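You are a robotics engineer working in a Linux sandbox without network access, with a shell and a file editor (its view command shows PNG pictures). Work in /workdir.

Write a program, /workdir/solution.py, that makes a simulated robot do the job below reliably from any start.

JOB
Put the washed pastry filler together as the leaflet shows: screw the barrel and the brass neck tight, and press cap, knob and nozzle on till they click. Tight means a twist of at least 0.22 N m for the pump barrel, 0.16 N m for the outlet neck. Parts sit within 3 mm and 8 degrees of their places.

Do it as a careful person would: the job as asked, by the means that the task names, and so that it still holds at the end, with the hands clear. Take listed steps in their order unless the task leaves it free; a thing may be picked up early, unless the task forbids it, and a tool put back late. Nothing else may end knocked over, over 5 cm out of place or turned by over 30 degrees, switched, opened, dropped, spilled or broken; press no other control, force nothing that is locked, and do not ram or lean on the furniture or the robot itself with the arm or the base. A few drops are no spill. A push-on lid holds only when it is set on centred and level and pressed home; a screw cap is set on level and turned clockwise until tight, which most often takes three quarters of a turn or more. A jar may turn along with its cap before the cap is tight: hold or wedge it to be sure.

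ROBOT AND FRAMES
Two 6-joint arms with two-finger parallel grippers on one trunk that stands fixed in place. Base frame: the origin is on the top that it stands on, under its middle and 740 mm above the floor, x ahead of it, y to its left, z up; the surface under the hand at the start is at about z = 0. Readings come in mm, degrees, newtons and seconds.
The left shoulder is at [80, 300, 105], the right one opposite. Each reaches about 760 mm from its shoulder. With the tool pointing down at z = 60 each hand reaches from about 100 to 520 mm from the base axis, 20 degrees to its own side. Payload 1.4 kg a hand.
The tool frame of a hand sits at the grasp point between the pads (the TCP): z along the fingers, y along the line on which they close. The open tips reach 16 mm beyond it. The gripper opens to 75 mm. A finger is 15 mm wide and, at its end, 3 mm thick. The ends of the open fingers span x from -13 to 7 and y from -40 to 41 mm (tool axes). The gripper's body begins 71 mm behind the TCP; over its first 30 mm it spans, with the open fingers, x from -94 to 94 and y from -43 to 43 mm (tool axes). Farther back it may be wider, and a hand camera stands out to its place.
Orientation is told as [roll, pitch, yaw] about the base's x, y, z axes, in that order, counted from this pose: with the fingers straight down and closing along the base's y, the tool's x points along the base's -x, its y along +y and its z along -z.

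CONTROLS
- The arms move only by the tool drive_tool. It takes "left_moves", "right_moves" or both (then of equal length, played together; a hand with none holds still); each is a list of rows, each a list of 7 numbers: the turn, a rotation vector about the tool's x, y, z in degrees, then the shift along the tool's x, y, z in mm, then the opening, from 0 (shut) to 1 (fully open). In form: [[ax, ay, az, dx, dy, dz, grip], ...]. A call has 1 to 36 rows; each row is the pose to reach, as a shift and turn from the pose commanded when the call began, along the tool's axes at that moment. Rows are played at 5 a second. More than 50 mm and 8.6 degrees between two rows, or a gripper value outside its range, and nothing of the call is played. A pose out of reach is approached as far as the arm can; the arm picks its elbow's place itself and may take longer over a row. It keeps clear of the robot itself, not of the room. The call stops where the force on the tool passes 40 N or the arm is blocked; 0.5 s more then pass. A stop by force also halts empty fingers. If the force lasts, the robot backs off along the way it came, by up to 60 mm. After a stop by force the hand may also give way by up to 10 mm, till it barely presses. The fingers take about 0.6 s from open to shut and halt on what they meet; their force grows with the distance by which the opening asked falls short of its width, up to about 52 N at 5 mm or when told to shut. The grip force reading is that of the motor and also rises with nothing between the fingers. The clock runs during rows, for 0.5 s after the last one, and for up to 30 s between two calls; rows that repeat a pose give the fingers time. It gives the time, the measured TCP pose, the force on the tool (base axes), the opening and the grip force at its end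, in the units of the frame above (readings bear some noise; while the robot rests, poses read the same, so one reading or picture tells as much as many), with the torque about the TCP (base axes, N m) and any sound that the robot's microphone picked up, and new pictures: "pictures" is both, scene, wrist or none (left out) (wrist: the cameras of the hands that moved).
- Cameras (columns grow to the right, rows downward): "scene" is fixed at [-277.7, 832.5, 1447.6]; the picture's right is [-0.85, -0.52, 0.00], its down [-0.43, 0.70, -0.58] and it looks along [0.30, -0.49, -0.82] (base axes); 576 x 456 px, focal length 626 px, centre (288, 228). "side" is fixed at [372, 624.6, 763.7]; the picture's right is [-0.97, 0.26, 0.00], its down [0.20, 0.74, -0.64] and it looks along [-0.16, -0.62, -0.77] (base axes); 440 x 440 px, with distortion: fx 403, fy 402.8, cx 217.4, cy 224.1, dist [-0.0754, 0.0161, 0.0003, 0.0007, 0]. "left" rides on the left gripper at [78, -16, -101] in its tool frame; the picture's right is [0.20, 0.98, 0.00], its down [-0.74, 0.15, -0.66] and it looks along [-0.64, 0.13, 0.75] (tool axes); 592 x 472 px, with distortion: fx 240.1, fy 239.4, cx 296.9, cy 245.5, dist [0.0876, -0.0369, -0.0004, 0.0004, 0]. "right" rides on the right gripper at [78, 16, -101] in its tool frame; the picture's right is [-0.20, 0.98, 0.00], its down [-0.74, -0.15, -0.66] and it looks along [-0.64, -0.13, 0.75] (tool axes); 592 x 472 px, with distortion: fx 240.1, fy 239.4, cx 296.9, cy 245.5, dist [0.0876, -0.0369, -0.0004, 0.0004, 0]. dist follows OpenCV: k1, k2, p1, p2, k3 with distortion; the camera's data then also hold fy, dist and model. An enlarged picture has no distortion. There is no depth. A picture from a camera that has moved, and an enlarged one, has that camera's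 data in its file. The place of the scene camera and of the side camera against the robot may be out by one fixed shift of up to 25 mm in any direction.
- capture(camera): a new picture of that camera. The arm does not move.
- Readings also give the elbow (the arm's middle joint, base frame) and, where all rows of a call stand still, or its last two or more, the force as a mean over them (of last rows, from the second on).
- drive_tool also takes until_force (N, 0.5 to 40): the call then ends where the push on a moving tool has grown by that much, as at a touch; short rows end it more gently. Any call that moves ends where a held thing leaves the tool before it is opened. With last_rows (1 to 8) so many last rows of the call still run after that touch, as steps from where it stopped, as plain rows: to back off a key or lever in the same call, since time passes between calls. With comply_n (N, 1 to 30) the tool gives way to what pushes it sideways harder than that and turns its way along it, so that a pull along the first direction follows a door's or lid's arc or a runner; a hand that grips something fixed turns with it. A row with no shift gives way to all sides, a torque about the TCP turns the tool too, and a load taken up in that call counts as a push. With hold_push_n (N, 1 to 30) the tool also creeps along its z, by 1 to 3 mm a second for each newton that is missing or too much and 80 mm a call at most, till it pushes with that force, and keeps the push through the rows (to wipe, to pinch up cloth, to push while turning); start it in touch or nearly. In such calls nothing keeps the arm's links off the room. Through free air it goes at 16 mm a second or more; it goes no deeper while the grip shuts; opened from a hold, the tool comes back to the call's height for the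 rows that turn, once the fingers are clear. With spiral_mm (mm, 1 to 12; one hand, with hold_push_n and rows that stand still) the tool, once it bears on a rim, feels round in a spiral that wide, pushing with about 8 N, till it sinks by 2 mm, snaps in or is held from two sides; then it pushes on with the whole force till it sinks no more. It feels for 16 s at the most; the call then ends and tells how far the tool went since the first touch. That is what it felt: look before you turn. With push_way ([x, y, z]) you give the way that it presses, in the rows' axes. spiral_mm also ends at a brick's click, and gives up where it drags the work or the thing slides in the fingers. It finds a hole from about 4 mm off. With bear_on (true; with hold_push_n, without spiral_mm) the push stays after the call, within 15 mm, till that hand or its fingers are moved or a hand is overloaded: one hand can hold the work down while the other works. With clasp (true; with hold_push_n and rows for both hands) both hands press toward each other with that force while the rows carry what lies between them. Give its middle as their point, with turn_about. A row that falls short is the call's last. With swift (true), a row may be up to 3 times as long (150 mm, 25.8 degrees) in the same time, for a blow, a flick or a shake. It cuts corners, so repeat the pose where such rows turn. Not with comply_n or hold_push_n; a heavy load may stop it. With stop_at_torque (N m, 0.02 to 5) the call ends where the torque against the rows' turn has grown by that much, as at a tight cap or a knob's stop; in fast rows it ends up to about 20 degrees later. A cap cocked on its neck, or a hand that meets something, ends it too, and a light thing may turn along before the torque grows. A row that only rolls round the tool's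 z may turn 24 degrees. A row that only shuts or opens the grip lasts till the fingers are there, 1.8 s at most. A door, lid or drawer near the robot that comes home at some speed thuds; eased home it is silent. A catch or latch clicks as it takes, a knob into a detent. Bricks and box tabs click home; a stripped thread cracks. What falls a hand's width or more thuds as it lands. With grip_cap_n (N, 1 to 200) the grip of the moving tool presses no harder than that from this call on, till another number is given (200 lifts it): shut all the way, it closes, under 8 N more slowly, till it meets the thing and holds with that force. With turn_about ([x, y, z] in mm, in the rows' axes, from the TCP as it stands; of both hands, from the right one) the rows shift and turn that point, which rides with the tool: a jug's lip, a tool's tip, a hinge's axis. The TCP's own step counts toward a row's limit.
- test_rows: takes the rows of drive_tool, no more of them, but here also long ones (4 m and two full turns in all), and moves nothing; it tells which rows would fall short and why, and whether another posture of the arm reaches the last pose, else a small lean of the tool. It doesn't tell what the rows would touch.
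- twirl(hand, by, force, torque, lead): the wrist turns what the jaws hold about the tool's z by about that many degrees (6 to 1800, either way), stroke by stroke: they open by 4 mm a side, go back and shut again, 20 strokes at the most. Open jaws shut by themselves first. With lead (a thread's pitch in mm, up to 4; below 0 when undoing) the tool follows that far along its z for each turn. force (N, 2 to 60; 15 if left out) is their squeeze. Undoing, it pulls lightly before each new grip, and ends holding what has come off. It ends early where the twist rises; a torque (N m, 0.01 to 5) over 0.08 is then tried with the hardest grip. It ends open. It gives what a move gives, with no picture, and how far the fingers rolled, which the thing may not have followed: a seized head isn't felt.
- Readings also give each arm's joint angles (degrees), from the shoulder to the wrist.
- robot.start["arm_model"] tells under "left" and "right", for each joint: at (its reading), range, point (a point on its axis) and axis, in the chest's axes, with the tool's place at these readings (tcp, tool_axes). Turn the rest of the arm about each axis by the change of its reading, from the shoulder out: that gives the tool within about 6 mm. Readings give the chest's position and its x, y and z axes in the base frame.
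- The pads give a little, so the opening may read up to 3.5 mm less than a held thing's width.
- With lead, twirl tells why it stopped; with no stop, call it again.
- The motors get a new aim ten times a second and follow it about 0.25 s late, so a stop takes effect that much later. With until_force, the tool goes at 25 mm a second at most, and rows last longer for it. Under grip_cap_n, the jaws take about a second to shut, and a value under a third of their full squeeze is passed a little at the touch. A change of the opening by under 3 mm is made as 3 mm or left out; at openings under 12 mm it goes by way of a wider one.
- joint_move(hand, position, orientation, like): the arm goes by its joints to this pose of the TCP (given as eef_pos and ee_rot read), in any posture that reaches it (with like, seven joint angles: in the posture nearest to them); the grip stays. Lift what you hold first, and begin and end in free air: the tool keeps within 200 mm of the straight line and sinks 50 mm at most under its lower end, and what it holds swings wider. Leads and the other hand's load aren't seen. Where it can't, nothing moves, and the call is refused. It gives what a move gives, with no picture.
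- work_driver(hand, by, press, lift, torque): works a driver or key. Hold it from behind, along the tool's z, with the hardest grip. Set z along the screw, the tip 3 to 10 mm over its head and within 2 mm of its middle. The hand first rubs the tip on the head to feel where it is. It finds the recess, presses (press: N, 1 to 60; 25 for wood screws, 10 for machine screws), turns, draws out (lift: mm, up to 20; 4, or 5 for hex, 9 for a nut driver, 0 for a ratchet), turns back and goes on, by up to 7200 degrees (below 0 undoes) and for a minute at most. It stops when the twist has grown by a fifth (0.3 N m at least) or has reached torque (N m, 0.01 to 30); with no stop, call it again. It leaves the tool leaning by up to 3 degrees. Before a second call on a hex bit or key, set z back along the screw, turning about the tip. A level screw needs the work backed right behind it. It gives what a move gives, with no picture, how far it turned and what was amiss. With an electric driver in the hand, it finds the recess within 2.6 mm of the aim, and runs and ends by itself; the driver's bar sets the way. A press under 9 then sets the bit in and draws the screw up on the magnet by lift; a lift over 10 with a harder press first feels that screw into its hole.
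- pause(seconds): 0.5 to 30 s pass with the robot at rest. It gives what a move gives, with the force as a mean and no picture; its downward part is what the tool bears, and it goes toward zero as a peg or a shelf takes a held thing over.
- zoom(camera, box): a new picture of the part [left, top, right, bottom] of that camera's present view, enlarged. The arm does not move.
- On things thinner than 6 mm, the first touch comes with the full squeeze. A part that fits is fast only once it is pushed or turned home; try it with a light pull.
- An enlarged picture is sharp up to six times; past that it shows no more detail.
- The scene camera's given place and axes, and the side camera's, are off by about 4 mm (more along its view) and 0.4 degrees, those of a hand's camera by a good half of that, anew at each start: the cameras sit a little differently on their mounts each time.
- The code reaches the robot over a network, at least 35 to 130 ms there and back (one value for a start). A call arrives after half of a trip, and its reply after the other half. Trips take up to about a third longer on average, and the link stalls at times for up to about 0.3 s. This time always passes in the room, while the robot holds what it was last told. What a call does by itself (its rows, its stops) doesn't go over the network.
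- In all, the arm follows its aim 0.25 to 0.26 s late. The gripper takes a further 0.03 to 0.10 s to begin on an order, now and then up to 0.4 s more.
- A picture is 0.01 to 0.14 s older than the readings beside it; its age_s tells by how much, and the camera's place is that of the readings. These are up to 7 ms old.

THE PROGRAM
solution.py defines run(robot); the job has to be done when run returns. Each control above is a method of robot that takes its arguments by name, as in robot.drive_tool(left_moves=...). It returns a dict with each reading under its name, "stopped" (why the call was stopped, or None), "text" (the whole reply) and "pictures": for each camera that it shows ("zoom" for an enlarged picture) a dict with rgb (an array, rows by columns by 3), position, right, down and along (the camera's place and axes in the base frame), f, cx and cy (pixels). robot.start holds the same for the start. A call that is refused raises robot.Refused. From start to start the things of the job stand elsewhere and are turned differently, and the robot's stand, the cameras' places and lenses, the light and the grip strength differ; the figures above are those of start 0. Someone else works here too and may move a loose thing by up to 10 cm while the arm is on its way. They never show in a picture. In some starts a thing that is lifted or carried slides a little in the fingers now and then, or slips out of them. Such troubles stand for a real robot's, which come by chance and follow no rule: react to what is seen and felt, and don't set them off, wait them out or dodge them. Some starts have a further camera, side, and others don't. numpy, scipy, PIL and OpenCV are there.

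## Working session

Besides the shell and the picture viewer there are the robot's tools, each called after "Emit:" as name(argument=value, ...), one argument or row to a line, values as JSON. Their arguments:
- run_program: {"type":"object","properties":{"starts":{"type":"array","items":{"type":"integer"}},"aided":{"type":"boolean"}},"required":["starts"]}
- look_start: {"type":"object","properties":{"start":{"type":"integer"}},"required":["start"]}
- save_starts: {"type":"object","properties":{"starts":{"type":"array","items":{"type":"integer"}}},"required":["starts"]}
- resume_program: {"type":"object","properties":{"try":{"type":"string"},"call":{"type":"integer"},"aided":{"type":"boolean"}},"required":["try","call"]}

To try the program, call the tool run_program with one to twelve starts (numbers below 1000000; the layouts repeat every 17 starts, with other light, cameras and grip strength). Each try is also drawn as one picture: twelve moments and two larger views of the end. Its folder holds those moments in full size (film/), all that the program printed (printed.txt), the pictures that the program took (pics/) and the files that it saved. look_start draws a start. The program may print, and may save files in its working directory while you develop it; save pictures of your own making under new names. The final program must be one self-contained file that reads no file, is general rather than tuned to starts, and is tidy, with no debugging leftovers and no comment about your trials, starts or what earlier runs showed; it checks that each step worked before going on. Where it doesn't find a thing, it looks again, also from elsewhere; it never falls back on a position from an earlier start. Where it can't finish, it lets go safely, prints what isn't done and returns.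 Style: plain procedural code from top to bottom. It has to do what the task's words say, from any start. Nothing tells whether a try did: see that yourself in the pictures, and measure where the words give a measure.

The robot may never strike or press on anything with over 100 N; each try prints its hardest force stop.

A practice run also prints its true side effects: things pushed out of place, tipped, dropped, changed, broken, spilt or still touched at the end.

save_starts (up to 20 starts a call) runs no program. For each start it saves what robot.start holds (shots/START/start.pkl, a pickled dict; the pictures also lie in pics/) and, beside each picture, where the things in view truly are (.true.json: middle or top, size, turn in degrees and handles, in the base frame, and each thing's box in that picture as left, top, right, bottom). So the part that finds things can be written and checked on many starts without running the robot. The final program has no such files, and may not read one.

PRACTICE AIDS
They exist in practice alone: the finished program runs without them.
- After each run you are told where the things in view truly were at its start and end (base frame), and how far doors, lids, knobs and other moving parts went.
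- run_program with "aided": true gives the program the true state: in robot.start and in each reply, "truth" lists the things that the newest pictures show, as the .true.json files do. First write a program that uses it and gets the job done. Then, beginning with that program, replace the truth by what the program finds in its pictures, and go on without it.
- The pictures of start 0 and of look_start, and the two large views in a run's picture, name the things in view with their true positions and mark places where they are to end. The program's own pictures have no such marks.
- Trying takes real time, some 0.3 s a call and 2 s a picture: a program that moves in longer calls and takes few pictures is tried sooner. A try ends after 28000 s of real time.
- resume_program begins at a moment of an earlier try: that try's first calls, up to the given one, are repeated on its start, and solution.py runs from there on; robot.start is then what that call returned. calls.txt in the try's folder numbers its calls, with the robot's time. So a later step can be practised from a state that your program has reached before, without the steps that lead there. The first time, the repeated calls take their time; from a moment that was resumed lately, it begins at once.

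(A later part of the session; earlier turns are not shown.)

```bash
cd /workdir && cat src/a_head.py src/b_shapes.py src/c_arm.py
```

```text
"""Assembles the pastry filler with two arms, guided by the hand cameras.

Lengths are in mm, angles in degrees, poses are 4 x 4 matrices. The z axis of a part runs from
the end that goes in first to the end that is on top once it is fitted.
"""
from itertools import islice, product, takewhile
from types import SimpleNamespace as Bag

import cv2
import numpy as np
from scipy.sparse.csgraph import dijkstra
from scipy.spatial import ConvexHull
from scipy.spatial.transform import Rotation

HANDS = ('left', 'right')
UP = np.array([0.0, 0.0, 1.0])


# ---------------------------------------------------------------- poses

def pose(rot=np.eye(3), at=(0, 0, 0)):
    rot, at = np.asarray(rot, float), np.asarray(at, float)
    out = np.zeros(np.broadcast_shapes(rot.shape[:-2], at.shape[:-1]) + (4, 4))
    out[..., :3, :3], out[..., :3, 3], out[..., 3, 3] = rot, at, 1
    return out


def shift(x, y, z):
    return pose(at=np.stack(np.broadcast_arrays(x, y, z), -1))


def turn(axis, angle):
    """Turn about the x, y or z axis (0, 1, 2)."""
    angle = np.radians(angle)
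    i, j = (axis + 1) % 3, (axis + 2) % 3
    out = np.zeros(np.shape(angle) + (4, 4)) + np.eye(4)
    out[..., i, i] = out[..., j, j] = np.cos(angle)
    out[..., j, i], out[..., i, j] = np.sin(angle), -np.sin(angle)
    return out


def inverse(T):
    rot = np.swapaxes(T[..., :3, :3], -1, -2)
    return pose(rot, -(rot @ T[..., :3, 3:])[..., 0])


def carry(T, points):
    return np.asarray(points, float) @ np.swapaxes(T[..., :3, :3], -1, -2) + (T[:3, 3] if T.ndim == 2 else T[..., None, :3, 3])


def screw(step):
    """Pose from a shift and a rotation vector."""
    return pose(cv2.Rodrigues(np.radians(np.array(step[3:], float)))[0], step[:3])


def unscrew(T):
    return np.r_[T[:3, 3], Rotation.from_matrix(T[:3, :3]).as_rotvec(degrees=True)]


def adjoint(T):
    """Carries a small step from the frame T to the frame in which T is given."""
    rot = T[:3, :3]
    return np.block([[rot, np.cross(T[:3, 3], rot.T).T * np.pi / 180], [0 * rot, rot]])


def length(v):
    return np.sqrt((np.asarray(v) ** 2).sum(-1))


def unit(v):
    return v / (length(v)[..., None] + 1e-12)


def angle_between(a, b):
    return np.degrees(np.arccos(np.clip((unit(a) * unit(b)).sum(-1), -1, 1)))


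# ---------------------------------------------------------------- shapes

def shape(lathes=(), solids=(), holes=(), blur=0.2):
    """lathes: (closed outline of radius and height, (x, y)); solids: corners of convex bodies;
    holes: (x, y, z of the rim, radius); blur: how closely its outline shows in a picture."""
    out = Bag(lathes=[], solids=[], holes=holes, blur=blur)
    cloud = []
    for outline, at in lathes:
        p = np.array(outline, float)
        d = np.roll(p, -1, 0) - p
        low = np.array([0, p[:, 1].min() - 30])
        grid = np.stack(np.mgrid[:2 * p[:, 0].max() + 61, :2 * np.ptp(p[:, 1]) + 121], -1) / 2 + low
        along = np.clip(((grid[:, :, None] - p) * d).sum(-1) / (d * d).sum(-1), 0, 1)
        field = length(grid[:, :, None] - p - along[..., None] * d).min(-1)
        inside = cv2.fillPoly(np.zeros(field.shape, np.uint8), [np.int32(np.round(2 * (p - low)))[:, ::-1].copy()], 1)
        out.lathes.append(Bag(p=p, d=d, n=unit(d[:, ::-1] * [1, -1]), at=np.array([*at, 0.0]), low=low, field=np.where(inside, -field, field)))
        cloud += [(at[0] + r * np.cos(a), at[1] + r * np.sin(a), z) for r, z in p for a in np.arange(12) * np.pi / 6]
    for corners in solids:
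        corners = np.array(corners, float)
        hull = ConvexHull(corners)
        normals = hull.equations[:, :3]
        edges = [[*corners[np.intersect1d(face, hull.simplices[j])], normals[i], normals[j]]
                 for i, face in enumerate(hull.simplices) for j in hull.neighbors[i] if j > i and normals[i] @ normals[j] < 0.9995]
        out.solids.append(Bag(planes=np.unique(hull.equations.round(5), axis=0), edges=np.array(edges)))
        cloud += list(corners)
    out.cloud = np.array(cloud)
    out.skin = out.cloud[ConvexHull(out.cloud).vertices]
    out.low, out.high = out.cloud.min(0), out.cloud.max(0)
    out.middle = (out.low + out.high) / 2
    out.size = length(out.cloud - out.middle).max()
    return out


def turned(outline, **more):
    return shape([(outline, (0, 0))], **more)


def block(x, y, low, high, corner=0.0):
    arc = np.radians([0, 30, 60, 90] if corner else [0])
    return [(i * (x - corner + corner * np.cos(a)), j * (y - corner + corner * np.sin(a)), z)
            for i in (-1, 1) for j in (-1, 1) for a in arc for z in (low, high)]


def holder(x, y, inner, outer, top):
    return [(inner, 12), (outer, 12), (outer, top), (inner, top)], (x, y)


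def pedestal(x, y, radius):
    return np.add(block(radius, radius, 12, 20, radius - 0.1), (x, y, 0))


IN, PUMP, OUT = -78, 12, 84
WALL = 400
BARREL_HOLDER = (-50, 70)
SHAPES = {
    'base': shape(solids=[block(121.7, 59.7, 2.3, 13.7), block(110, 30, 14, 50)],
                  holes=[(IN, 0, 50, 12.5), (PUMP, 0, 50, 20.5), (OUT, 0, 50, 12.5)]),
    'hopper board': shape([holder(-35, -85, 12.6, 15.6, 17), holder(-45, -15, 35, 38, 15), holder(35, 70, 12.5, 18.2, 23)],
                          [block(99.6, 124.6, 2.4, 11.7, 12), pedestal(20, -85, 6), pedestal(70, -85, 6), pedestal(60, -25, 16)]),
    'pump board': shape([holder(*BARREL_HOLDER, 20.8, 24, 19), holder(30, 70, 15, 18.2, 19), holder(-60, -10, 12.6, 15.8, 19), holder(5, -10, 0, 7, 21),
                         holder(-65, -85, 0, 4, 21), holder(-5, -85, 0, 18.5, 16), holder(60, -80, 0, 10, 15)], [block(104.6, 119.6, 2.4, 11.7, 12)]),
    'leaflet': shape(solids=[[(x, y, z) for x in (-211, 211) for y, z in ((-94.5, 2), (96, 2), (52, 265))]]),
    'stand': shape([([(0, 0), (56, 0), (56, 50), (42, 50), (42, 500), (0, 500)], (0, 0)), holder(60, 300, 0, 46, 85), holder(60, -300, 0, 46, 85)],
                   [np.add(block(40, 107, 0, 12), (60, y, 0)) for y in (-300, 300)]),
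    'ball': turned([(7.2 * np.sin(a), 8 - 7.2 * np.cos(a)) for a in np.linspace(0, np.pi, 13)], blur=0.7),
    'cage': turned([(9, 0), (12, 0), (12, 16), (9, 16)], solids=[block(6.5, 2, 16, 46)]),
    'gasket': turned([(11.4, 0), (19.5, 0), (19.5, 5), (11.4, 5)]),
    'barrel': turned([(15, 0), (19.1, 0), (20.1, 1), (20.1, 74), (19.1, 75), (16.2, 75), (15, 73.8)]),
    'neck': turned([(4.7, 0), (11.8, 0), (11.8, 11), (16, 11), (16, 33), (8, 33), (8, 44), (6.9, 45), (4.7, 45)]),
    'piston': turned([(0, 0), (14.4, 0), (14.4, 12.5), (4.95, 12.5), (4.95, 112.8), (3.4, 114.4), (0, 114.4)]),
    'cap': turned([(20.3, 0), (24.5, 0), (24.5, 16), (5.6, 16), (5.6, 10), (20.3, 10)]),
    'knob': turned([(5.2, 0), (11, 0), (16, 6), (16, 20), (11, 25), (0, 25), (0, 14), (5.2, 14)]),
    'nozzle': turned([(8.1, 0), (11.5, 0), (11.5, 20), (4.1, 55), (2, 55), (4, 13), (8.1, 13)]),
    'collar': turned([(12, 0), (27, 0), (27, 13), (24, 13), (24, 4), (12, 4)]),
    'hopper': turned([(9, 0), (11.2, 0), (11.2, 11), (19, 11), (19, 18), (37.9, 44), (37.9, 88), (34.6, 88), (34.6, 44), (9, 18)]),
    'cover': turned([(0, 0), (33.5, 0), (33.5, 5.8), (40.7, 5.8), (40.7, 10), (9, 10), (9, 29.5), (0, 29.5)]),
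}
# For each kind of thing: its colour and the tilts at which it can rest.
LOOKS = {'base': ('grey', [0]), 'hopper board': ('blue', [0]), 'pump board': ('blue', [0]), 'leaflet': ('grey', [0]), 'stand': ('grey', [0]),
         'collar': ('yellow', [0, 25, 155, 180]), 'gasket': ('red', [0]), 'knob': ('red', [0, 54, 90, 126, 180]), 'cage': ('green', [0, 98]),
         'neck': ('yellow', [0, 90]), 'cover': ('grey', [0, 148]), 'hopper': ('steel', [0, 52, 90, 180]), 'cap': ('black', [0, 18, 180]),
         'barrel': ('steel', [0, 90]), 'nozzle': ('white', [0, 101]), 'piston': ('grey', [0, 93]), 'ball': ('grey', [0])}
FIXTURES = ('base', 'hopper board', 'pump board', 'leaflet', 'stand')
NAMES = [*LOOKS, 'ball 2']


def distance_to(body, points):
    """Distance of points from a shape, in its frame; below 0 inside."""
    out = np.full(len(points), 99.0)
    for lathe in body.lathes:
        cell = 2 * np.c_[np.hypot(points[:, 0] - lathe.at[0], points[:, 1] - lathe.at[1]), points[:, 2] - lathe.low[1]]
        known = np.clip(cell + 0.5, 0, np.array(lathe.field.shape) - 1).astype(int)
        out = np.minimum(out, lathe.field[known[:, 0], known[:, 1]] + np.maximum(length(cell - known) - 1, 0) / 2)
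    for solid in body.solids:
        out = np.minimum(out, (points @ solid.planes[:, :3].T + solid.planes[:, 3]).max(1))
    return out


def hidden_by(body, points, eye):
    """Which points the shape hides from the eye, all in its frame."""
    far = length(eye - points)[:, None]
    rays = (eye - points) / far
    hit = np.zeros(len(points), bool)
    with np.errstate(all='ignore'):
        for lathe in body.lathes:
            near = length(np.cross(lathe.at + UP * lathe.p[:, 1].mean() - points, rays)) < length(lathe.p - [0, lathe.p[:, 1].mean()]).max()
            start, way = points[near] - lathe.at, rays[near]
            r0, z0, dr = lathe.p[:, 0], lathe.p[:, 1], lathe.d[:, 0]
            dz = np.where(np.abs(lathe.d[:, 1]) < 1e-3, 1e-3, lathe.d[:, 1])
            A, B, C = [(u[:, :2] * v[:, :2]).sum(1)[:, None] for u, v in ((way, way), (start, way), (start, start))]
            a, b = dz * r0 + dr * (start[:, 2:] - z0), dr * way[:, 2:]
            qa, qb, qc = dz * dz * A - b * b, dz * dz * B - a * b, dz * dz * C - a * a
            root = np.sqrt(qb * qb - qa * qc)
            for t in ((root - qb) / qa, (-root - qb) / qa):
                r, z = np.sqrt(A * t * t + 2 * B * t + C) - r0, start[:, 2:] + t * way[:, 2:] - z0
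                s = (r * dr + z * dz) / (dr * dr + dz * dz)
                hit[near] |= ((t > 0.05) & (t < far[near]) & (s >= 0) & (s <= 1) & (np.abs(r - s * dr) + np.abs(z - s * dz) < 0.05)).any(1)
        for solid in body.solids:
            slope = rays @ solid.planes[:, :3].T
            t = -(points @ solid.planes[:, :3].T + solid.planes[:, 3]) / slope
            hit |= np.maximum(np.where(slope < 0, t, 0).max(1), 0.05) < np.minimum(np.where(slope >= 0, t, np.inf).min(1), far[:, 0])
        for x, y, z, r in body.holes:
            mouth = points + rays * ((z - points[:, 2]) / rays[:, 2])[:, None]
            hit &= (length(mouth[:, :2] - (x, y)) > r) | (length(points[:, :2] - (x, y)) > r + 1) | (points[:, 2] > z)
    return hit


def edges_of(body, eye, step):
    """Points on the edges that the eye sees, their tangents and outward directions, and which lie on a contour."""
    out = []

    def ring(centre, radius):
        a = np.linspace(0, 2 * np.pi, max(16, int(2 * np.pi * radius / step)), endpoint=False)
        outward = np.c_[np.cos(a), np.sin(a), 0 * a]
        return centre + radius * outward, outward[:, [1, 0, 2]] * [-1, 1, 1], outward

    def line(a, b, outward, contour):
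        n = max(1, round(length(b - a) / step))
        ones = np.ones((n, 1))
        out.append((a + (np.arange(n)[:, None] + 0.5) / n * (b - a), ones * unit(b - a), ones * outward, np.full(n, contour)))

    for lathe in body.lathes:
        e = eye - lathe.at
        for i, (r, z) in enumerate(lathe.p):
            before, after = lathe.n[i - 1], lathe.n[i]
            if r > 0.1:
                points, tangents, outward = ring(lathe.at + z * UP, r)
                n0, n1 = before[0] * outward + before[1] * UP, after[0] * outward + after[1] * UP
                f0, f1 = ((eye - points) * n0).sum(1) > 0, ((eye - points) * n1).sum(1) > 0
                ok = (f0 != f1) | (f0 & (before @ after < 0.85))
                out.append((points[ok], tangents[ok], (n0 + n1)[ok], (f0 != f1)[ok] & (not lathe.at.any())))
            if after[0] > 0.05:
                c = (after[0] * r - after[1] * (e[2] - z)) / (after[0] * np.hypot(e[0], e[1]) + 1e-9)
                for sign in (-1, 1) if abs(c) < 1 else ():
                    a = np.arctan2(e[1], e[0]) + sign * np.arccos(c)
                    outward = np.array([np.cos(a), np.sin(a), 0])
                    start = lathe.at + r * outward + z * UP
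                    line(start, start + lathe.d[i, 0] * outward + lathe.d[i, 1] * UP, after[0] * outward + after[1] * UP, not lathe.at.any())
    for solid in body.solids:
        for a, b, n0, n1 in solid.edges:
            f0, f1 = (eye - a) @ n0 > 0, (eye - a) @ n1 > 0
            if f0 != f1 or (f0 and n0 @ n1 < 0.8):
                line(a, b, n0 + n1, f0 != f1)
    for x, y, z, r in body.holes:
        points, tangents, outward = ring(np.array([x, y, z]), r)
        out.append((points, tangents, UP - outward, np.ones(len(points), bool)))
    points, tangents, outward, contour = [np.concatenate(column) for column in zip(*out)]
    outward = unit(outward)
    ok = ~hidden_by(body, points + 0.2 * outward, eye)
    return points[ok], tangents[ok], outward[ok], contour[ok]


# ---------------------------------------------------------------- arm

LOW = np.array([-140, -88, 2, -88, -88, -118.0])
HIGH = np.array([140, 118, 175, 88, 88, 118.0])
JOINT_AXES = ((2, 1), (1, 1), (1, 1), (1, 1), (0, -1), (2, -1))
JOINT_ZERO = np.array([0, 0, 90, 90, 0, 0.0])
LINKS = (shift(0, 0, 0), shift(20, 0, 41), shift(0, 0, 264), shift(245, 0, 60), shift(0, 0, -74), shift(0, 0, 0))
FLANGE = pose(np.diag([-1, 1, -1]), (-44, 0, -166.3))
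MASSES = ((1, 1.0, (0, 0, 132)), (2, 0.6, (0, 0, 0)), (2, 0.8, (122, 0, 30)), (3, 0.8, (0, 0, -37)), (5, 0.7, (0, 0, -76)))
LAG = np.array([0.2, 0.25, 0.3, 0.55, 0.6, 0.85])

OFFSET, FOOT, MOUNT, SAG, PLAY, LOCAL = (slice(a, a + 6) for a in range(0, 36, 6))
SPREAD = np.array([1, 1, 2.5, 2.5, 2, 2.5, 8, 5, 4, 0.5, 0.5, 0.3, 2.5, 2.5, 2.5, 0.3, 0.3, 0.3,
                   0.01, 0.08, 0.4, 0.5, 0.5, 0.1, 0.11, 0.04, 0.04, 0.06, 0.1, 0.1, 0.1, 0.12, 0.15, 0.25, 0.2, 0.2])
USUAL = np.r_[np.zeros(18), 0, 0, 0.3, 0.5, 0.3, np.zeros(13)]
BACKLASH = np.array([0.11, 0.03, 0, 0.03, 0.1, 0.1])


def chain(q):
    """Frames of the six joints and of the tool, from the arm's foot."""
    frames, T = [], np.eye(4)
    for i, (axis, sign) in enumerate(JOINT_AXES):
        T = T @ LINKS[i] @ turn(axis, sign * (q[..., i] - JOINT_ZERO[i]))
        frames.append(T)
    return frames + [T @ FLANGE]


def unchain(T):
    """Joint angles that put the tool at T, seen from the arm's foot; not a number where it is too far."""
    T = T @ inverse(FLANGE)
    wrist = T[..., :3, 3]
    swing = np.degrees(np.arctan2(wrist[..., 1], wrist[..., 0]))
    M = turn(2, -swing) @ T
    pitch = np.arctan2(M[..., 0, 2], M[..., 2, 2])
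    out, up = M[..., 0, 3] + 74 * np.sin(pitch) - 20, M[..., 2, 3] + 74 * np.cos(pitch) - 41
    upper, fore, crook = 264, np.hypot(245, 60), np.degrees(np.arctan2(60, 245))
    with np.errstate(invalid='ignore'):
        bend = np.arccos((out ** 2 + up ** 2 - upper ** 2 - fore ** 2) / (2 * upper * fore))
    shoulder = np.degrees(np.arctan2(out, up) - np.arctan2(fore * np.sin(bend), upper + fore * np.cos(bend)))
    elbow = np.degrees(bend) + crook
    return np.stack([swing, shoulder, elbow, np.degrees(pitch) + 180 - shoulder - elbow,
                     np.degrees(np.arcsin(np.clip(M[..., 1, 2], -1, 1))), -np.degrees(np.arctan2(M[..., 1, 0], M[..., 1, 1]))], -1)


def weight_torques(q):
    frames = chain(q)
    out = np.zeros(q.shape)
    for link, mass, at in MASSES:
        centre = frames[link][..., :3, :3] @ np.array(at, float) + frames[link][..., :3, 3]
        for i, (axis, sign) in enumerate(JOINT_AXES[:link + 1]):
            lever, about = centre - frames[i][..., :3, 3], sign * frames[i][..., :3, axis]
            out[..., i] += 0.00981 * mass * (lever[..., 0] * about[..., 1] - lever[..., 1] * about[..., 0])
    return out


def joint_errors(w, arm, q):
    x = w.x[arm.slots]
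    return x[OFFSET] + x[SAG] * weight_torques(q) + x[PLAY] - BACKLASH * arm.way + x[LOCAL]


def foot_pose(w, arm):
    return arm.foot @ screw(w.x[arm.slots][FOOT])


def tool_pose(w, arm, q=None):
    """Where the tool truly is when the joints read q."""
    q = arm.q if q is None else q
    return foot_pose(w, arm) @ chain(q + joint_errors(w, arm, q))[-1]


def camera_pose(w, arm, q=None):
    return tool_pose(w, arm, q) @ arm.mount @ screw(w.x[arm.slots][MOUNT])


def joints_for(w, arm, T):
    """What the joints have to read for the tool to be truly at T."""
    true = unchain(inverse(foot_pose(w, arm)) @ T)
    return true - joint_errors(w, arm, true - joint_errors(w, arm, true))


def joint_room(q):
    """Degrees left before the nearest joint limit or the stretched elbow."""
    room = np.minimum(q - LOW, HIGH - q).min(-1)
    return np.nan_to_num(np.minimum(room, (q[..., 2] - 24) / 2), nan=-99)


def read(w, reply):
    """Takes in the readings of a reply. What was learnt about the old posture fades with the distance from it."""
    w.clicks += any(word in str(reply.get('heard')) for word in ('snap', 'click'))
    for arm in w.arms.values():
        rot = Rotation.from_euler('xyz', reply[arm.name + '_ee_rot'], degrees=True).as_matrix() @ FLANGE[:3, :3]
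        q = unchain(inverse(arm.foot) @ pose(rot, reply[arm.name + '_eef_pos']))
        if arm.q is not None and length(q - arm.q) > 0.12:
            keep = np.exp(-np.r_[0.2 + np.abs(q - arm.q) / 0.25, np.full(6, length(q - arm.q) / 80)])
            slots = arm.slots[PLAY.start:]
            w.x[slots] *= keep
            w.P[slots] *= keep[:, None]
            w.P[:, slots] *= keep
            w.P[slots, slots] += (1 - keep ** 2) * SPREAD[PLAY.start:] ** 2
        arm.q, arm.gap = q, reply[arm.name + '_finger_gap']
        arm.force = np.array(reply.get(arm.name + '_mean force', reply[arm.name + '_force']))
    return reply


def lens_of(shot):
    return Bag(focal=np.array([shot['f'], shot.get('fy', shot['f'])]), centre=np.array([shot['cx'], shot['cy']]),
               bend=shot.get('dist', (0, 0)), size=np.array(shot['rgb'].shape[1::-1]))


def new_world(robot):
    """All that is known: w.x holds the errors of both arms and a step for each thing, w.P their covariance."""
    spare = np.zeros(6 * len(NAMES))
    w = Bag(robot=robot, arms={}, things={}, clicks=0, x=np.r_[USUAL, USUAL, spare], P=np.diag(np.r_[SPREAD, SPREAD, spare] ** 2))
    for i, name in enumerate(NAMES):
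        kind = name.rstrip(' 2')
        w.things[name] = Bag(name=name, kind=kind, body=SHAPES[kind], colour=LOOKS[kind][0], slots=np.arange(6) + 72 + 6 * i,
                             T=None, holder=None, fitted=False, fast=False, tried=[], not_at=[])
    w.base, w.things['stand'].T = w.things['base'], np.eye(4)
    for i, name in enumerate(HANDS):
        foot = pose(at=np.add(robot.start['arm_model'][name]['point'][0], robot.start['chest position']))
        w.arms[name] = Bag(name=name, foot=foot, slots=np.arange(36) + 36 * i, q=None, way=np.zeros(6), grip=1.0, load=None, cast=0)
    read(w, robot.start)
    for arm in w.arms.values():
        shot = robot.start['pictures'][arm.name]
        arm.mount = inverse(arm.foot @ chain(arm.q)[-1]) @ pose(np.c_[shot['right'], shot['down'], shot['along']], shot['position'])
        arm.mount = screw(unscrew(arm.mount))
        arm.lens, arm.aim, arm.lead = lens_of(shot), arm.q, np.zeros(6)
    return w
```

```bash
cd /workdir && cat src/d_see.py
```

```text
# ---------------------------------------------------------------- seeing

FINGER = [(x, y, z) for z, back, thick in ((16, -4.4, 2.8), (-12, -29, 7.4)) for x in (back, 7) for y in (0, thick)]
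ROOT = [(x, y, z) for z, back, thick in ((-12, -29, 7.4), (-50, -73, 24), (-60, -98, 24)) for x in (back, 7) for y in (0, thick)]
FINGERS = [shape(solids=[np.multiply(FINGER, (1, side, 1))]) for side in (1, -1)]
ROOTS = [shape(solids=[np.multiply(ROOT, (1, side, 1))]) for side in (1, -1)]
PALM = shape(solids=[[(x, y, z) for x in (-100, 14) for y in (-64, 64) for z in (-54, -140)]])
# The middle and the spread of log(red / green) and log(blue / green), and the range of the brightness.
COLOURS = {'grey': ((0, -0.02), (0.18, 0.27), (-20, 200)), 'steel': ((0, -0.02), (0.18, 0.27), (-20, 200)),
           'white': ((0.02, -0.06), (0.15, 0.22), (33, 200)),
           'black': ((0.02, -0.04), (0.18, 0.24), (-20, 54)), 'blue': ((-0.38, 0.34), (0.22, 0.22), (-20, 200)),
           'red': ((1.15, -0.2), (0.55, 0.5), (-20, 200)), 'green': ((-0.7, -0.65), (0.65, 0.55), (-20, 200)),
           'yellow': ((0.3, -1.6), (0.35, 0.95), (-20, 200))}
BOARD_BLUE = (-0.34, 0.31)
# A standing barrel mirrors the ground, so that only its upper part shows the colour of steel.
BARREL_TOP = turned([(0, 45), (20.1, 45), (20.1, 75), (0, 75)])


def picture(w, arm, box=None):
    """A picture from the arm's camera: the whole view, or a box of it enlarged."""
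    reply = w.robot.capture(camera=arm.name) if box is None else w.robot.zoom(camera=arm.name, box=[int(v) for v in box])
    shot = reply['pictures'][arm.name if box is None else 'zoom']
    keep_state(w, arm, shot)  #DEV
    rgb = cv2.GaussianBlur(shot['rgb'].astype(np.float32) / 255, (0, 0), 0.7)
    levels = np.log(rgb + 0.02)
    chroma = levels[..., ::2] - levels[..., 1:2]
    off_blue = chroma[::4, ::4].reshape(-1, 2) - BOARD_BLUE
    board = length(off_blue) < 0.25
    if board.mean() > 0.03:
        arm.cast = np.median(off_blue[board], 0).astype(np.float32)
    return Bag(arm=arm, q=arm.q, gap=arm.gap, lens=lens_of(shot), pose=camera_pose(w, arm), lab=cv2.cvtColor(rgb, cv2.COLOR_RGB2Lab),
               rgb8=(rgb * 255).round().astype(np.uint8),  #DEV
               chroma=(chroma - arm.cast).astype(np.float16), colour=None)


def project(lens, points):
    """Pixels of points in the camera's frame, and which of them are in the picture."""
    flat = points[..., :2] / np.maximum(points[..., 2:], 1)
    square = np.minimum((flat ** 2).sum(-1, keepdims=True), 2.6)
    pixels = lens.centre + lens.focal * flat * (1 + square * (lens.bend[0] + square * lens.bend[1]))
    return pixels, (points[..., 2] > 20) & (pixels > 3).all(-1) & (pixels < lens.size - 3).all(-1)


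def sample(image, pixels):
    flat = (pixels - 0.5).astype(np.float32).reshape(-1, 2)
    flat = np.resize(flat, (len(flat) // 1000 + 1, 1000, 2))
    out = cv2.remap(image, flat, None, cv2.INTER_LINEAR, borderMode=cv2.BORDER_REPLICATE)
    return out.reshape(-1, *image.shape[2:])[:pixels.size // 2].reshape(pixels.shape[:-1] + image.shape[2:])


def tint(pic, colour):
    """How well each pixel has the colour, from 0 to 1."""
    if pic.colour != colour:
        middle, spread, (dark, bright) = map(np.float32, COLOURS[colour])
        off = np.minimum(length((np.maximum(pic.chroma, -1.6) - middle) / spread), 3)
        light = pic.lab[..., 0]
        pic.colour = colour
        pic.tint = np.clip((light - dark) / 12, 0, 1) * np.clip((bright - light) / 12, 0, 1) / (1 + off ** 12)
    return pic.tint


def hand_shapes(tool, gap):
    sides = [tool @ shift(0, side * gap / 2, 0) for side in (1, -1)]
    return [*zip(FINGERS, sides), *zip(ROOTS, sides), (PALM, tool)]


def in_front(blockers, points):
    """Which points, in the camera's frame, are hidden by the blockers."""
    hit = np.zeros(len(points), bool)
    for body, T in blockers:
        middle = carry(T, body.middle)
        near = ~hit & (length(np.cross(unit(points), middle)) < body.size) & (length(points) > length(middle) - body.size)
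        if near.any():
            back = inverse(T)
            hit[near] = hidden_by(body, carry(back, points[near]), back[:3, 3])
    return hit


def visible_edges(pic, body, T, blockers):
    """The edge points of a shape in a picture, and how a small step of the shape moves them outward."""
    eye = inverse(T)[:3, 3]
    scale = pic.lens.focal[0] / length(eye - body.middle)
    step = max(4 / scale, min(body.size / 25, 5))
    points, tangents, outward, contour = edges_of(body, eye, step)
    pixels, ok = project(pic.lens, carry(T, points))
    ok[ok] = ~in_front(blockers, carry(T, points[ok] + 0.5 * outward[ok]))
    points, pixels = points[ok], pixels[ok]
    slopes = np.stack([project(pic.lens, carry(T, points + 0.01 * axis))[0] - pixels for axis in np.eye(3)], -1) * 100
    normals = unit(np.einsum('nij,nj->ni', slopes, tangents[ok]))[:, ::-1] * [-1, 1]
    pull = np.einsum('ni,nij->nj', normals, slopes)
    sign = np.where((pull * outward[ok]).sum(1) < 0, -1, 1)[:, None]
    return Bag(pixels=pixels, normals=normals * sign, weight=np.where(contour[ok], 1, 0.4), contour=contour[ok], scale=scale,
               share=min(1, ok.sum() / min(len(ok), 500 / step)),
               slope=np.c_[pull, np.cross(points, pull) * np.pi / 180] * sign)


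def edge_marks(pic, edges, reach, colour):
    """Offsets and strengths of the clearest edges along each normal that have the colour on their inner side."""
    offsets = np.arange(-reach - 3, reach + 4.0)
    spots = edges.pixels[:, None] + offsets[:, None] * edges.normals[:, None]
    aside = 1.5 * edges.normals[:, None, ::-1] * [-1, 1]
    values = (sample(pic.lab, spots - aside) + sample(pic.lab, spots) + sample(pic.lab, spots + aside)) / 3
    change = length(values[:, 3:-1] - values[:, 1:-3])
    a, b, c = change[:, :-2], change[:, 1:-1], change[:, 2:]
    strength = np.where((b >= a) & (b > c), b * b / (b * b + (9 if colour in ('blue', 'steel') else 25)), 0)
    strength *= np.maximum(0.25 + 0.75 * sample(tint(pic, colour), spots[:, :-6] + 0.5 * edges.normals[:, None]), 0.7 * (colour == 'steel'))
    places = offsets[3:-3] + 0.5 * (a - c) / np.minimum(a - 2 * b + c, -1e-6)
    best = np.argsort(-strength, axis=1)[:, :3 + reach // 10]
    return np.take_along_axis(places, best, 1), np.take_along_axis(strength, best, 1)


def fit(pic, body, colour, T, doubt, blockers, start=None):
    """Lays the edges of a shape that is expected at T, with the covariance doubt, on those of the picture.

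    Returns the step from T, the information that the picture gives on it, and how well the edges agree."""
    step, firmness, rng = np.zeros(6) if start is None else unscrew(inverse(T) @ start), np.linalg.inv(doubt), np.random.default_rng(0)
    for stage in range(start is not None, 3):
        edges = visible_edges(pic, body, T @ screw(step), blockers)
        if len(edges.pixels) < 12:
            return None
        J, fine = edges.slope, max(0.6, body.blur * edges.scale)
        spread = np.percentile(np.sqrt(((J @ doubt) * J).sum(1)), 85) if stage == 0 else 2.5 * fine / stage
        places, strength = edge_marks(pic, edges, int(np.clip(2.8 * spread + 2 * fine, 4, 70)), colour)
        tries = np.zeros((1, 6))
        if spread > 3 * fine:
            tries = np.r_[tries, rng.multivariate_normal(np.zeros(6), doubt, int(min(60, 4 * spread / fine)))]
        for blur in np.geomspace(max(fine, 0.45 * spread), fine, 12 if len(tries) > 1 else 5):
            misses = places - (tries @ J.T)[..., None]
            likely = strength * np.exp(-0.5 * (misses / blur) ** 2)
            share = likely / (likely.sum(-1, keepdims=True) + 0.25) * edges.weight[:, None] / (6 * blur * blur)
            information = (J.T * share.sum(-1)[:, None]) @ J
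            tries = np.linalg.solve(information + firmness, ((share * places).sum(-1) @ J - firmness @ step)[..., None])[..., 0]
        agree = (strength * np.exp(-0.5 * ((places - (tries @ J.T)[..., None]) / (1.5 * fine)) ** 2)).max(-1) @ edges.weight
        best = np.argmax(agree - (((tries + step) @ firmness) * (tries + step)).sum(1))
        step = step + tries[best]
        if len(tries) == 1 and np.abs(J @ tries[0]).max() < 2 * fine:
            break
    return Bag(step=step, information=information[best], match=agree[best] / edges.weight.sum(), share=edges.share,
               surprise=step @ firmness @ step)


def tool_slopes(w, arm, camera=False):
    """How the tool or the camera moves, in the world, with each unknown of its arm."""
    foot = foot_pose(w, arm)
    frames = chain(arm.q + joint_errors(w, arm, arm.q))
    joints = np.array([sign * adjoint(foot @ frame)[:, 3 + axis] for frame, (axis, sign) in zip(frames, JOINT_AXES)]).T
    return np.c_[joints, adjoint(foot), camera * adjoint(camera_pose(w, arm)), joints * weight_torques(arm.q), joints, joints]


def place_of(w, thing):
    """The pose of a thing in the world. Its own T is told from the hand that holds it, or from the base once it is fitted."""
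    return tool_pose(w, thing.holder) @ thing.T if thing.holder else w.base.T @ thing.T if thing.fitted else thing.T


def middle_of(w, thing):
    return carry(place_of(w, thing), thing.body.middle)


def spread_about(frame, spread):
    """Covariance of a pose that is unsure by so much along and about the axes of a frame on it."""
    return adjoint(frame) @ np.diag(np.square(np.array(spread, float))) @ adjoint(frame).T


def about_middle(body, spread):
    return spread_about(pose(at=body.middle), spread)


def put(w, thing, T, spread, holder=None, fitted=False):
    """Believes a thing to be at T, apart from all that was known before."""
    thing.T, thing.holder, thing.fitted = T, holder, fitted
    w.P[thing.slots] = w.P[:, thing.slots] = 0
    unsettle(w, thing, spread)


def unsettle(w, thing, spread):
    """Adds doubt to a thing's pose: along its own axes, or along the tool's at the pads if it is held."""
    frame = inverse(thing.T) @ shift(0, 0, 8) if thing.holder else pose(at=thing.body.middle)
    w.P[np.ix_(thing.slots, thing.slots)] += spread_about(frame, spread)


def blockers_of(w, pic, thing):
    """What may hide a thing: shapes and their poses in the camera's frame."""
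    back = inverse(pic.pose)
    out = hand_shapes(inverse(pic.arm.mount @ screw(w.x[pic.arm.slots][MOUNT])), pic.gap)
    other = w.arms[HANDS[pic.arm.name == 'left']]
    if pic.q is pic.arm.q:
        out += hand_shapes(back @ tool_pose(w, other), other.gap)
    return out + [(t.body, back @ place_of(w, t)) for t in w.things.values() if t is not thing and t.T is not None]


def expect(w, pic, thing, alone):
    """The pose of a thing in the camera's frame, how it hangs on the unknowns, and its covariance."""
    A = np.zeros((6, len(w.x)))
    A[:, thing.slots] = np.eye(6)
    T = place_of(w, thing)
    if not alone:
        pic.pose = camera_pose(w, pic.arm)
        A[:, pic.arm.slots] -= adjoint(inverse(T)) @ tool_slopes(w, pic.arm, camera=True)
        if thing.holder:
            A[:, thing.holder.slots] += adjoint(inverse(T)) @ tool_slopes(w, thing.holder)
        if thing.fitted:
            A[:, w.base.slots] += adjoint(inverse(thing.T))
    return inverse(pic.pose) @ T, A, A @ w.P @ A.T + about_middle(thing.body, [1.2 if alone else 0.2] * 3 + [12 / thing.body.size] * 3)


def learn(w, A, doubt, found):
    """Kalman update of the arms' errors and the things' poses from one fit."""
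    link = w.P @ A.T
    w.x += link @ np.linalg.solve(doubt, found.step)
    w.P -= link @ np.linalg.solve(np.eye(6) + found.information @ doubt, found.information) @ link.T
    w.P = (w.P + w.P.T) / 2
    for thing in w.things.values():
        if thing.T is not None:
            thing.T = thing.T @ screw(w.x[thing.slots])
        w.x[thing.slots] = 0


def follow(w, pic, thing, alone=False, least=0.36, start=None):
    """Fits one thing in a picture and, if it agrees, learns from it: about the thing alone, or about the arms as well."""
    T, A, doubt = expect(w, pic, thing, alone)
    found = fit(pic, thing.body, thing.colour, T, doubt, blockers_of(w, pic, thing), start)
    if found:
        found.good = found.match > least and found.surprise < 40 and found.share > 0.35
        if found.good:
            learn(w, A, doubt, found)
            pic.pose = pic.pose if alone else camera_pose(w, pic.arm)
    return found


def follow_fingers(w, pic):
    """Learns how the camera sits on the hand from the fingers in its picture."""
    for side in (0, 1):
        hand = blockers_of(w, pic, None)[:5]
        body, T = hand.pop(side)
        A = np.zeros((6, len(w.x)))
        A[:, pic.arm.slots[MOUNT]] = -adjoint(inverse(T))
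        doubt = A @ w.P @ A.T + about_middle(body, [0.2] * 3 + [0.5] * 3)
        found = fit(pic, body, 'black', T, doubt, hand)
        if found and found.match > 0.4:
            learn(w, A, doubt, found)


# ---------------------------------------------------------------- finding

def ground_at(w, xy):
    """Height of the table, or of the board or base that stands on it."""
    heights = np.array([0, 12, 14, 20, 50.0])
    points = np.c_[np.tile(xy[:2], (len(heights), 1)), heights - 1]
    inside = [(carry(inverse(t.T), points) @ solid.planes[:, :3].T + solid.planes[:, 3]).max(1) < 0
              for t in map(w.things.get, FIXTURES[:3]) if t.T is not None for solid in t.body.solids]
    return (heights * np.any(inside, 0)).max()


def at_rest(w, body, rot, xy):
    """The pose of a shape that is turned by rot and rests on the ground with its middle at xy."""
    T = rot @ pose(at=-body.middle)
    return shift(xy[0], xy[1], ground_at(w, xy) - carry(T, body.cloud)[:, 2].min()) @ T


def propped(w, body, T):
    """The pose of a shape that leans on the edge of what it partly covers at T, in a list; an empty one if it covers no edge."""
    middle = carry(T, body.middle)
    feet = carry(T, body.skin[::3]) - middle
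    ground = np.array([ground_at(w, middle + foot) for foot in feet])
    a, b, level = np.linalg.lstsq(np.c_[feet[:, :2], np.ones(len(feet))], ground, rcond=None)[0]
    lean = pose(at=middle + (level - ground_at(w, middle)) * UP) @ screw([0, 0, 2, *np.degrees(np.arctan([1.3 * b, -1.3 * a])), 0])
    return [lean @ pose(at=-middle) @ T] * bool(np.ptp(ground))


def upside_down(body, T):
    return T @ pose(at=body.middle) @ turn(1, 180) @ pose(at=-body.middle)


def colour_map(w, pic, thing, points, unknown=0.3):
    """How well the picture shows the thing's colour at these points of the world."""
    local = carry(inverse(pic.pose), points.reshape(-1, 3))
    pixels, ok = project(pic.lens, local)
    values = np.full(len(local), unknown, np.float32)
    values[ok] = sample(tint(pic, thing.colour), pixels[ok])
    ok &= values > 0.3
    grounds = [SHAPES[name] for name in FIXTURES[thing.colour in ('grey', 'steel', 'white'):3]]
    blockers = [(body, T) for body, T in blockers_of(w, pic, thing) if not any(body is ground for ground in grounds)]
    values[np.nonzero(ok)[0][in_front(blockers, 3 * local[ok])]] = unknown
    return values.reshape(points.shape[:-1])


def stencil(pic, body, T, points):
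    """Weights over a grid of points: the mean inside the shape's silhouette less the mean round it."""
    if body is SHAPES['barrel'] and abs(T[2, 2]) > 0.9:
        body, T = BARREL_TOP, T if T[2, 2] > 0 else upside_down(body, T)
    back = inverse(T)
    eye = carry(back, pic.pose[:3, 3])
    inside = hidden_by(body, 2 * carry(back, points.reshape(-1, 3)) - eye, eye).reshape(points.shape[:-1]).astype(np.float32)
    round_it = cv2.dilate(inside, np.ones((5, 5))) - inside
    return inside / max(inside.sum(), 1) - round_it / max(round_it.sum(), 1)


def grid_round(xy, level, cell, count):
    steps = np.arange(-count, count + 1) * cell
    return np.stack(np.broadcast_arrays(xy[0] + steps[:, None], xy[1] + steps, level), -1)


def best_views(w, pics, point, count):
    """The pictures that show a point largest, with nothing known in front of it."""
    pics = sorted(pics, key=lambda pic: length(pic.pose[:3, 3] - point) ** 2 / pic.lens.focal[0] / max(pic.pose[2, 3] - point[2], 1))
    local = [carry(inverse(pic.pose), [point]) for pic in pics]
    return list(islice((pic for pic, at in zip(pics, local) if project(pic.lens, at)[1][0] and not in_front(blockers_of(w, pic, None)[:5], at)[0]), count))


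def seeds(w, thing, pics, spots, radius):
    """Patches near the spots, of the thing's colour and about its size, on which the pictures agree; clearest first."""
    body, spots, out = thing.body, np.array(spots)[:, :2], []
    cell = max(3.5, body.size / 12)
    blur = max(min(body.high[0], 0.4 * body.size) * 0.6, 4.5) / cell
    for level in {'barrel': (25, 81), 'hopper': (40, 90), 'ball': (12, 27)}.get(thing.kind, [20]):
        points = grid_round((spots.min(0) + spots.max(0)) / 2, level, cell, int((np.ptp(spots, axis=0).max() / 2 + radius) / cell))
        maps = np.array([colour_map(w, pic, thing, points, np.nan) for pic in pics])
        values = np.nansum(maps, 0) / (np.isfinite(maps).sum(0) + 0.6)
        blob = cv2.GaussianBlur(values, (0, 0), blur) - cv2.GaussianBlur(values, (0, 0), 3 * blur)
        peaks = (blob > 0.08) & (blob == cv2.dilate(blob, np.ones((int(5 * blur) | 1,) * 2)))
        free = [distance_to(t.body, carry(inverse(place_of(w, t)), points[peaks])) > (30 if t.name == 'stand' and not thing.tried else 3)
                for t in w.things.values() if t.T is not None and t.name not in FIXTURES[:3]]
        free += [length(points[peaks][:, :2] - place[:2]) > 25 for place in thing.not_at]
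        free.append(np.abs(points[peaks][:, None, :2] - spots).max(2).min(1) <= radius)
        out += list(zip(blob[peaks] * np.all(free, 0), points[peaks]))
    return [at for score, at in sorted(out, key=lambda seed: -seed[0]) if score]


def guesses(w, thing, pics, spots, radius):
    """Resting poses whose silhouettes cover patches of the thing's colour, best first."""
    body, cell, out = thing.body, thing.body.size / 9, []
    rests = [turn(2, yaw) @ turn(1, tilt) for tilt in LOOKS[thing.kind][1]
             for yaw in (range(0, 360, 15 if body.size > 55 else 30) if tilt % 180 or body.solids else [0])]
    for at in seeds(w, thing, pics, spots, radius)[:min(30, 6 + 150 // len(rests) + 12 * (thing.kind == 'barrel'))]:
        window = grid_round(at, at[2], cell, 22)
        views = [(pic, colour_map(w, pic, thing, window)) for pic in best_views(w, pics, at, 3)]
        for rot in rests if views else ():
            T = at_rest(w, body, rot, at)
            scores = sum(cv2.matchTemplate(values, stencil(pic, body, T, window[8:-8, 8:-8]), cv2.TM_CCORR) for pic, values in views)
            best = np.unravel_index(scores.argmax(), scores.shape)
            out.append((scores[best] / (len(views) + 0.2), at_rest(w, body, rot, at[:2] + (np.array(best) - 8) * cell)))
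    return sorted(out, key=lambda guess: -guess[0])


def agreement(w, thing, pics):
    """Fits the thing in the pictures. Says how well edges and colour agree there, from 0 to about 1."""
    body, marks, trust = thing.body, [], 0.75 if thing.colour == 'steel' else 0.5
    for pic in pics:
        found = follow(w, pic, thing, alone=True, least=0.25)
        if found and found.share > 0.35:
            at = middle_of(w, thing)
            window = grid_round(at, at[2], body.size / 9, 14)
            cover = (colour_map(w, pic, thing, window) * stencil(pic, body, place_of(w, thing), window)).sum()
            marks.append((found.share, (trust * found.match + (1 - trust) * cover) * (1 if found.surprise < 40 else 0.5)))
    return sum(share * mark for share, mark in marks) / (sum(share for share, _ in marks) + 0.15)


def best_of(w, thing, poses, pics, spread, least):
    """Fits the thing from each of the poses and believes the best. Returns how well it was seen, or 0 and forgets it."""
    best = (least, None)
    for T in poses:
        views = pics if thing.name in FIXTURES else best_views(w, pics, carry(T, thing.body.middle), 4)
        put(w, thing, T, spread)
        agreement(w, thing, views)
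        put(w, thing, thing.T, np.divide(spread, 3))
        best = max(best, (agreement(w, thing, views), thing.T), key=lambda pair: pair[0])
    put(w, thing, best[1], np.divide(spread, 2.5))
    return 0 if best[1] is None else best[0]


def find(w, thing, pics, spots, radius, least=0.35):
    """Looks for a thing round some spots of the table."""
    put(w, thing, None, [0] * 6)
    body, poses = thing.body, []
    for score, T in guesses(w, thing, pics, spots, radius):
        alike = [other for other in poses if length(carry(T, body.middle) - carry(other, body.middle)) < body.size / 2]
        same = [other for other in alike if angle_between(T[:3, :3].T, other[:3, :3].T).max() < 20]
        if score > 0.15 and len(poses) < 10 and len(alike) < 5 and not same:
            poses.append(T)
    if thing.name in FIXTURES:
        return best_of(w, thing, poses, pics, [10, 10, 8, 3, 3, 6], least)
    if thing.kind == 'barrel' and len(spots) > 1 and not thing.not_at and w.things['pump board'].T is not None:
        poses.append(w.things['pump board'].T @ shift(*BARREL_HOLDER, 12.5))
    poses += [leaning for T in poses[:3] for leaning in propped(w, body, T) if thing.kind != 'ball']
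    return best_of(w, thing, poses, pics, [4, 4, 5, 11, 11, 25], least)


def ribs(w, pics, thing):
    """How much more ribbed the upper half of the barrel looks than its lower half."""
    total = 0
    for pic in pics:
        T = inverse(pic.pose) @ thing.T
        eye = inverse(T)[:3, 3]
        a, z = np.meshgrid(np.arctan2(eye[1], eye[0]) + np.radians(np.arange(-50, 51, 2)), np.r_[20:33:2, 43:56:2])
        pixels, ok = project(pic.lens, carry(T, np.stack([20 * np.cos(a), 20 * np.sin(a), z], -1).reshape(-1, 3)))
        light = sample(pic.lab, pixels)[:, 0].reshape(a.shape)
        rough = np.median(np.abs(2 * light[:, 3:-3] - light[:, :-6] - light[:, 6:]), 1)
        total += ok.all() * np.log((np.median(rough[7:]) + 0.5) / (np.median(rough[:7]) + 0.5))
    return total
```

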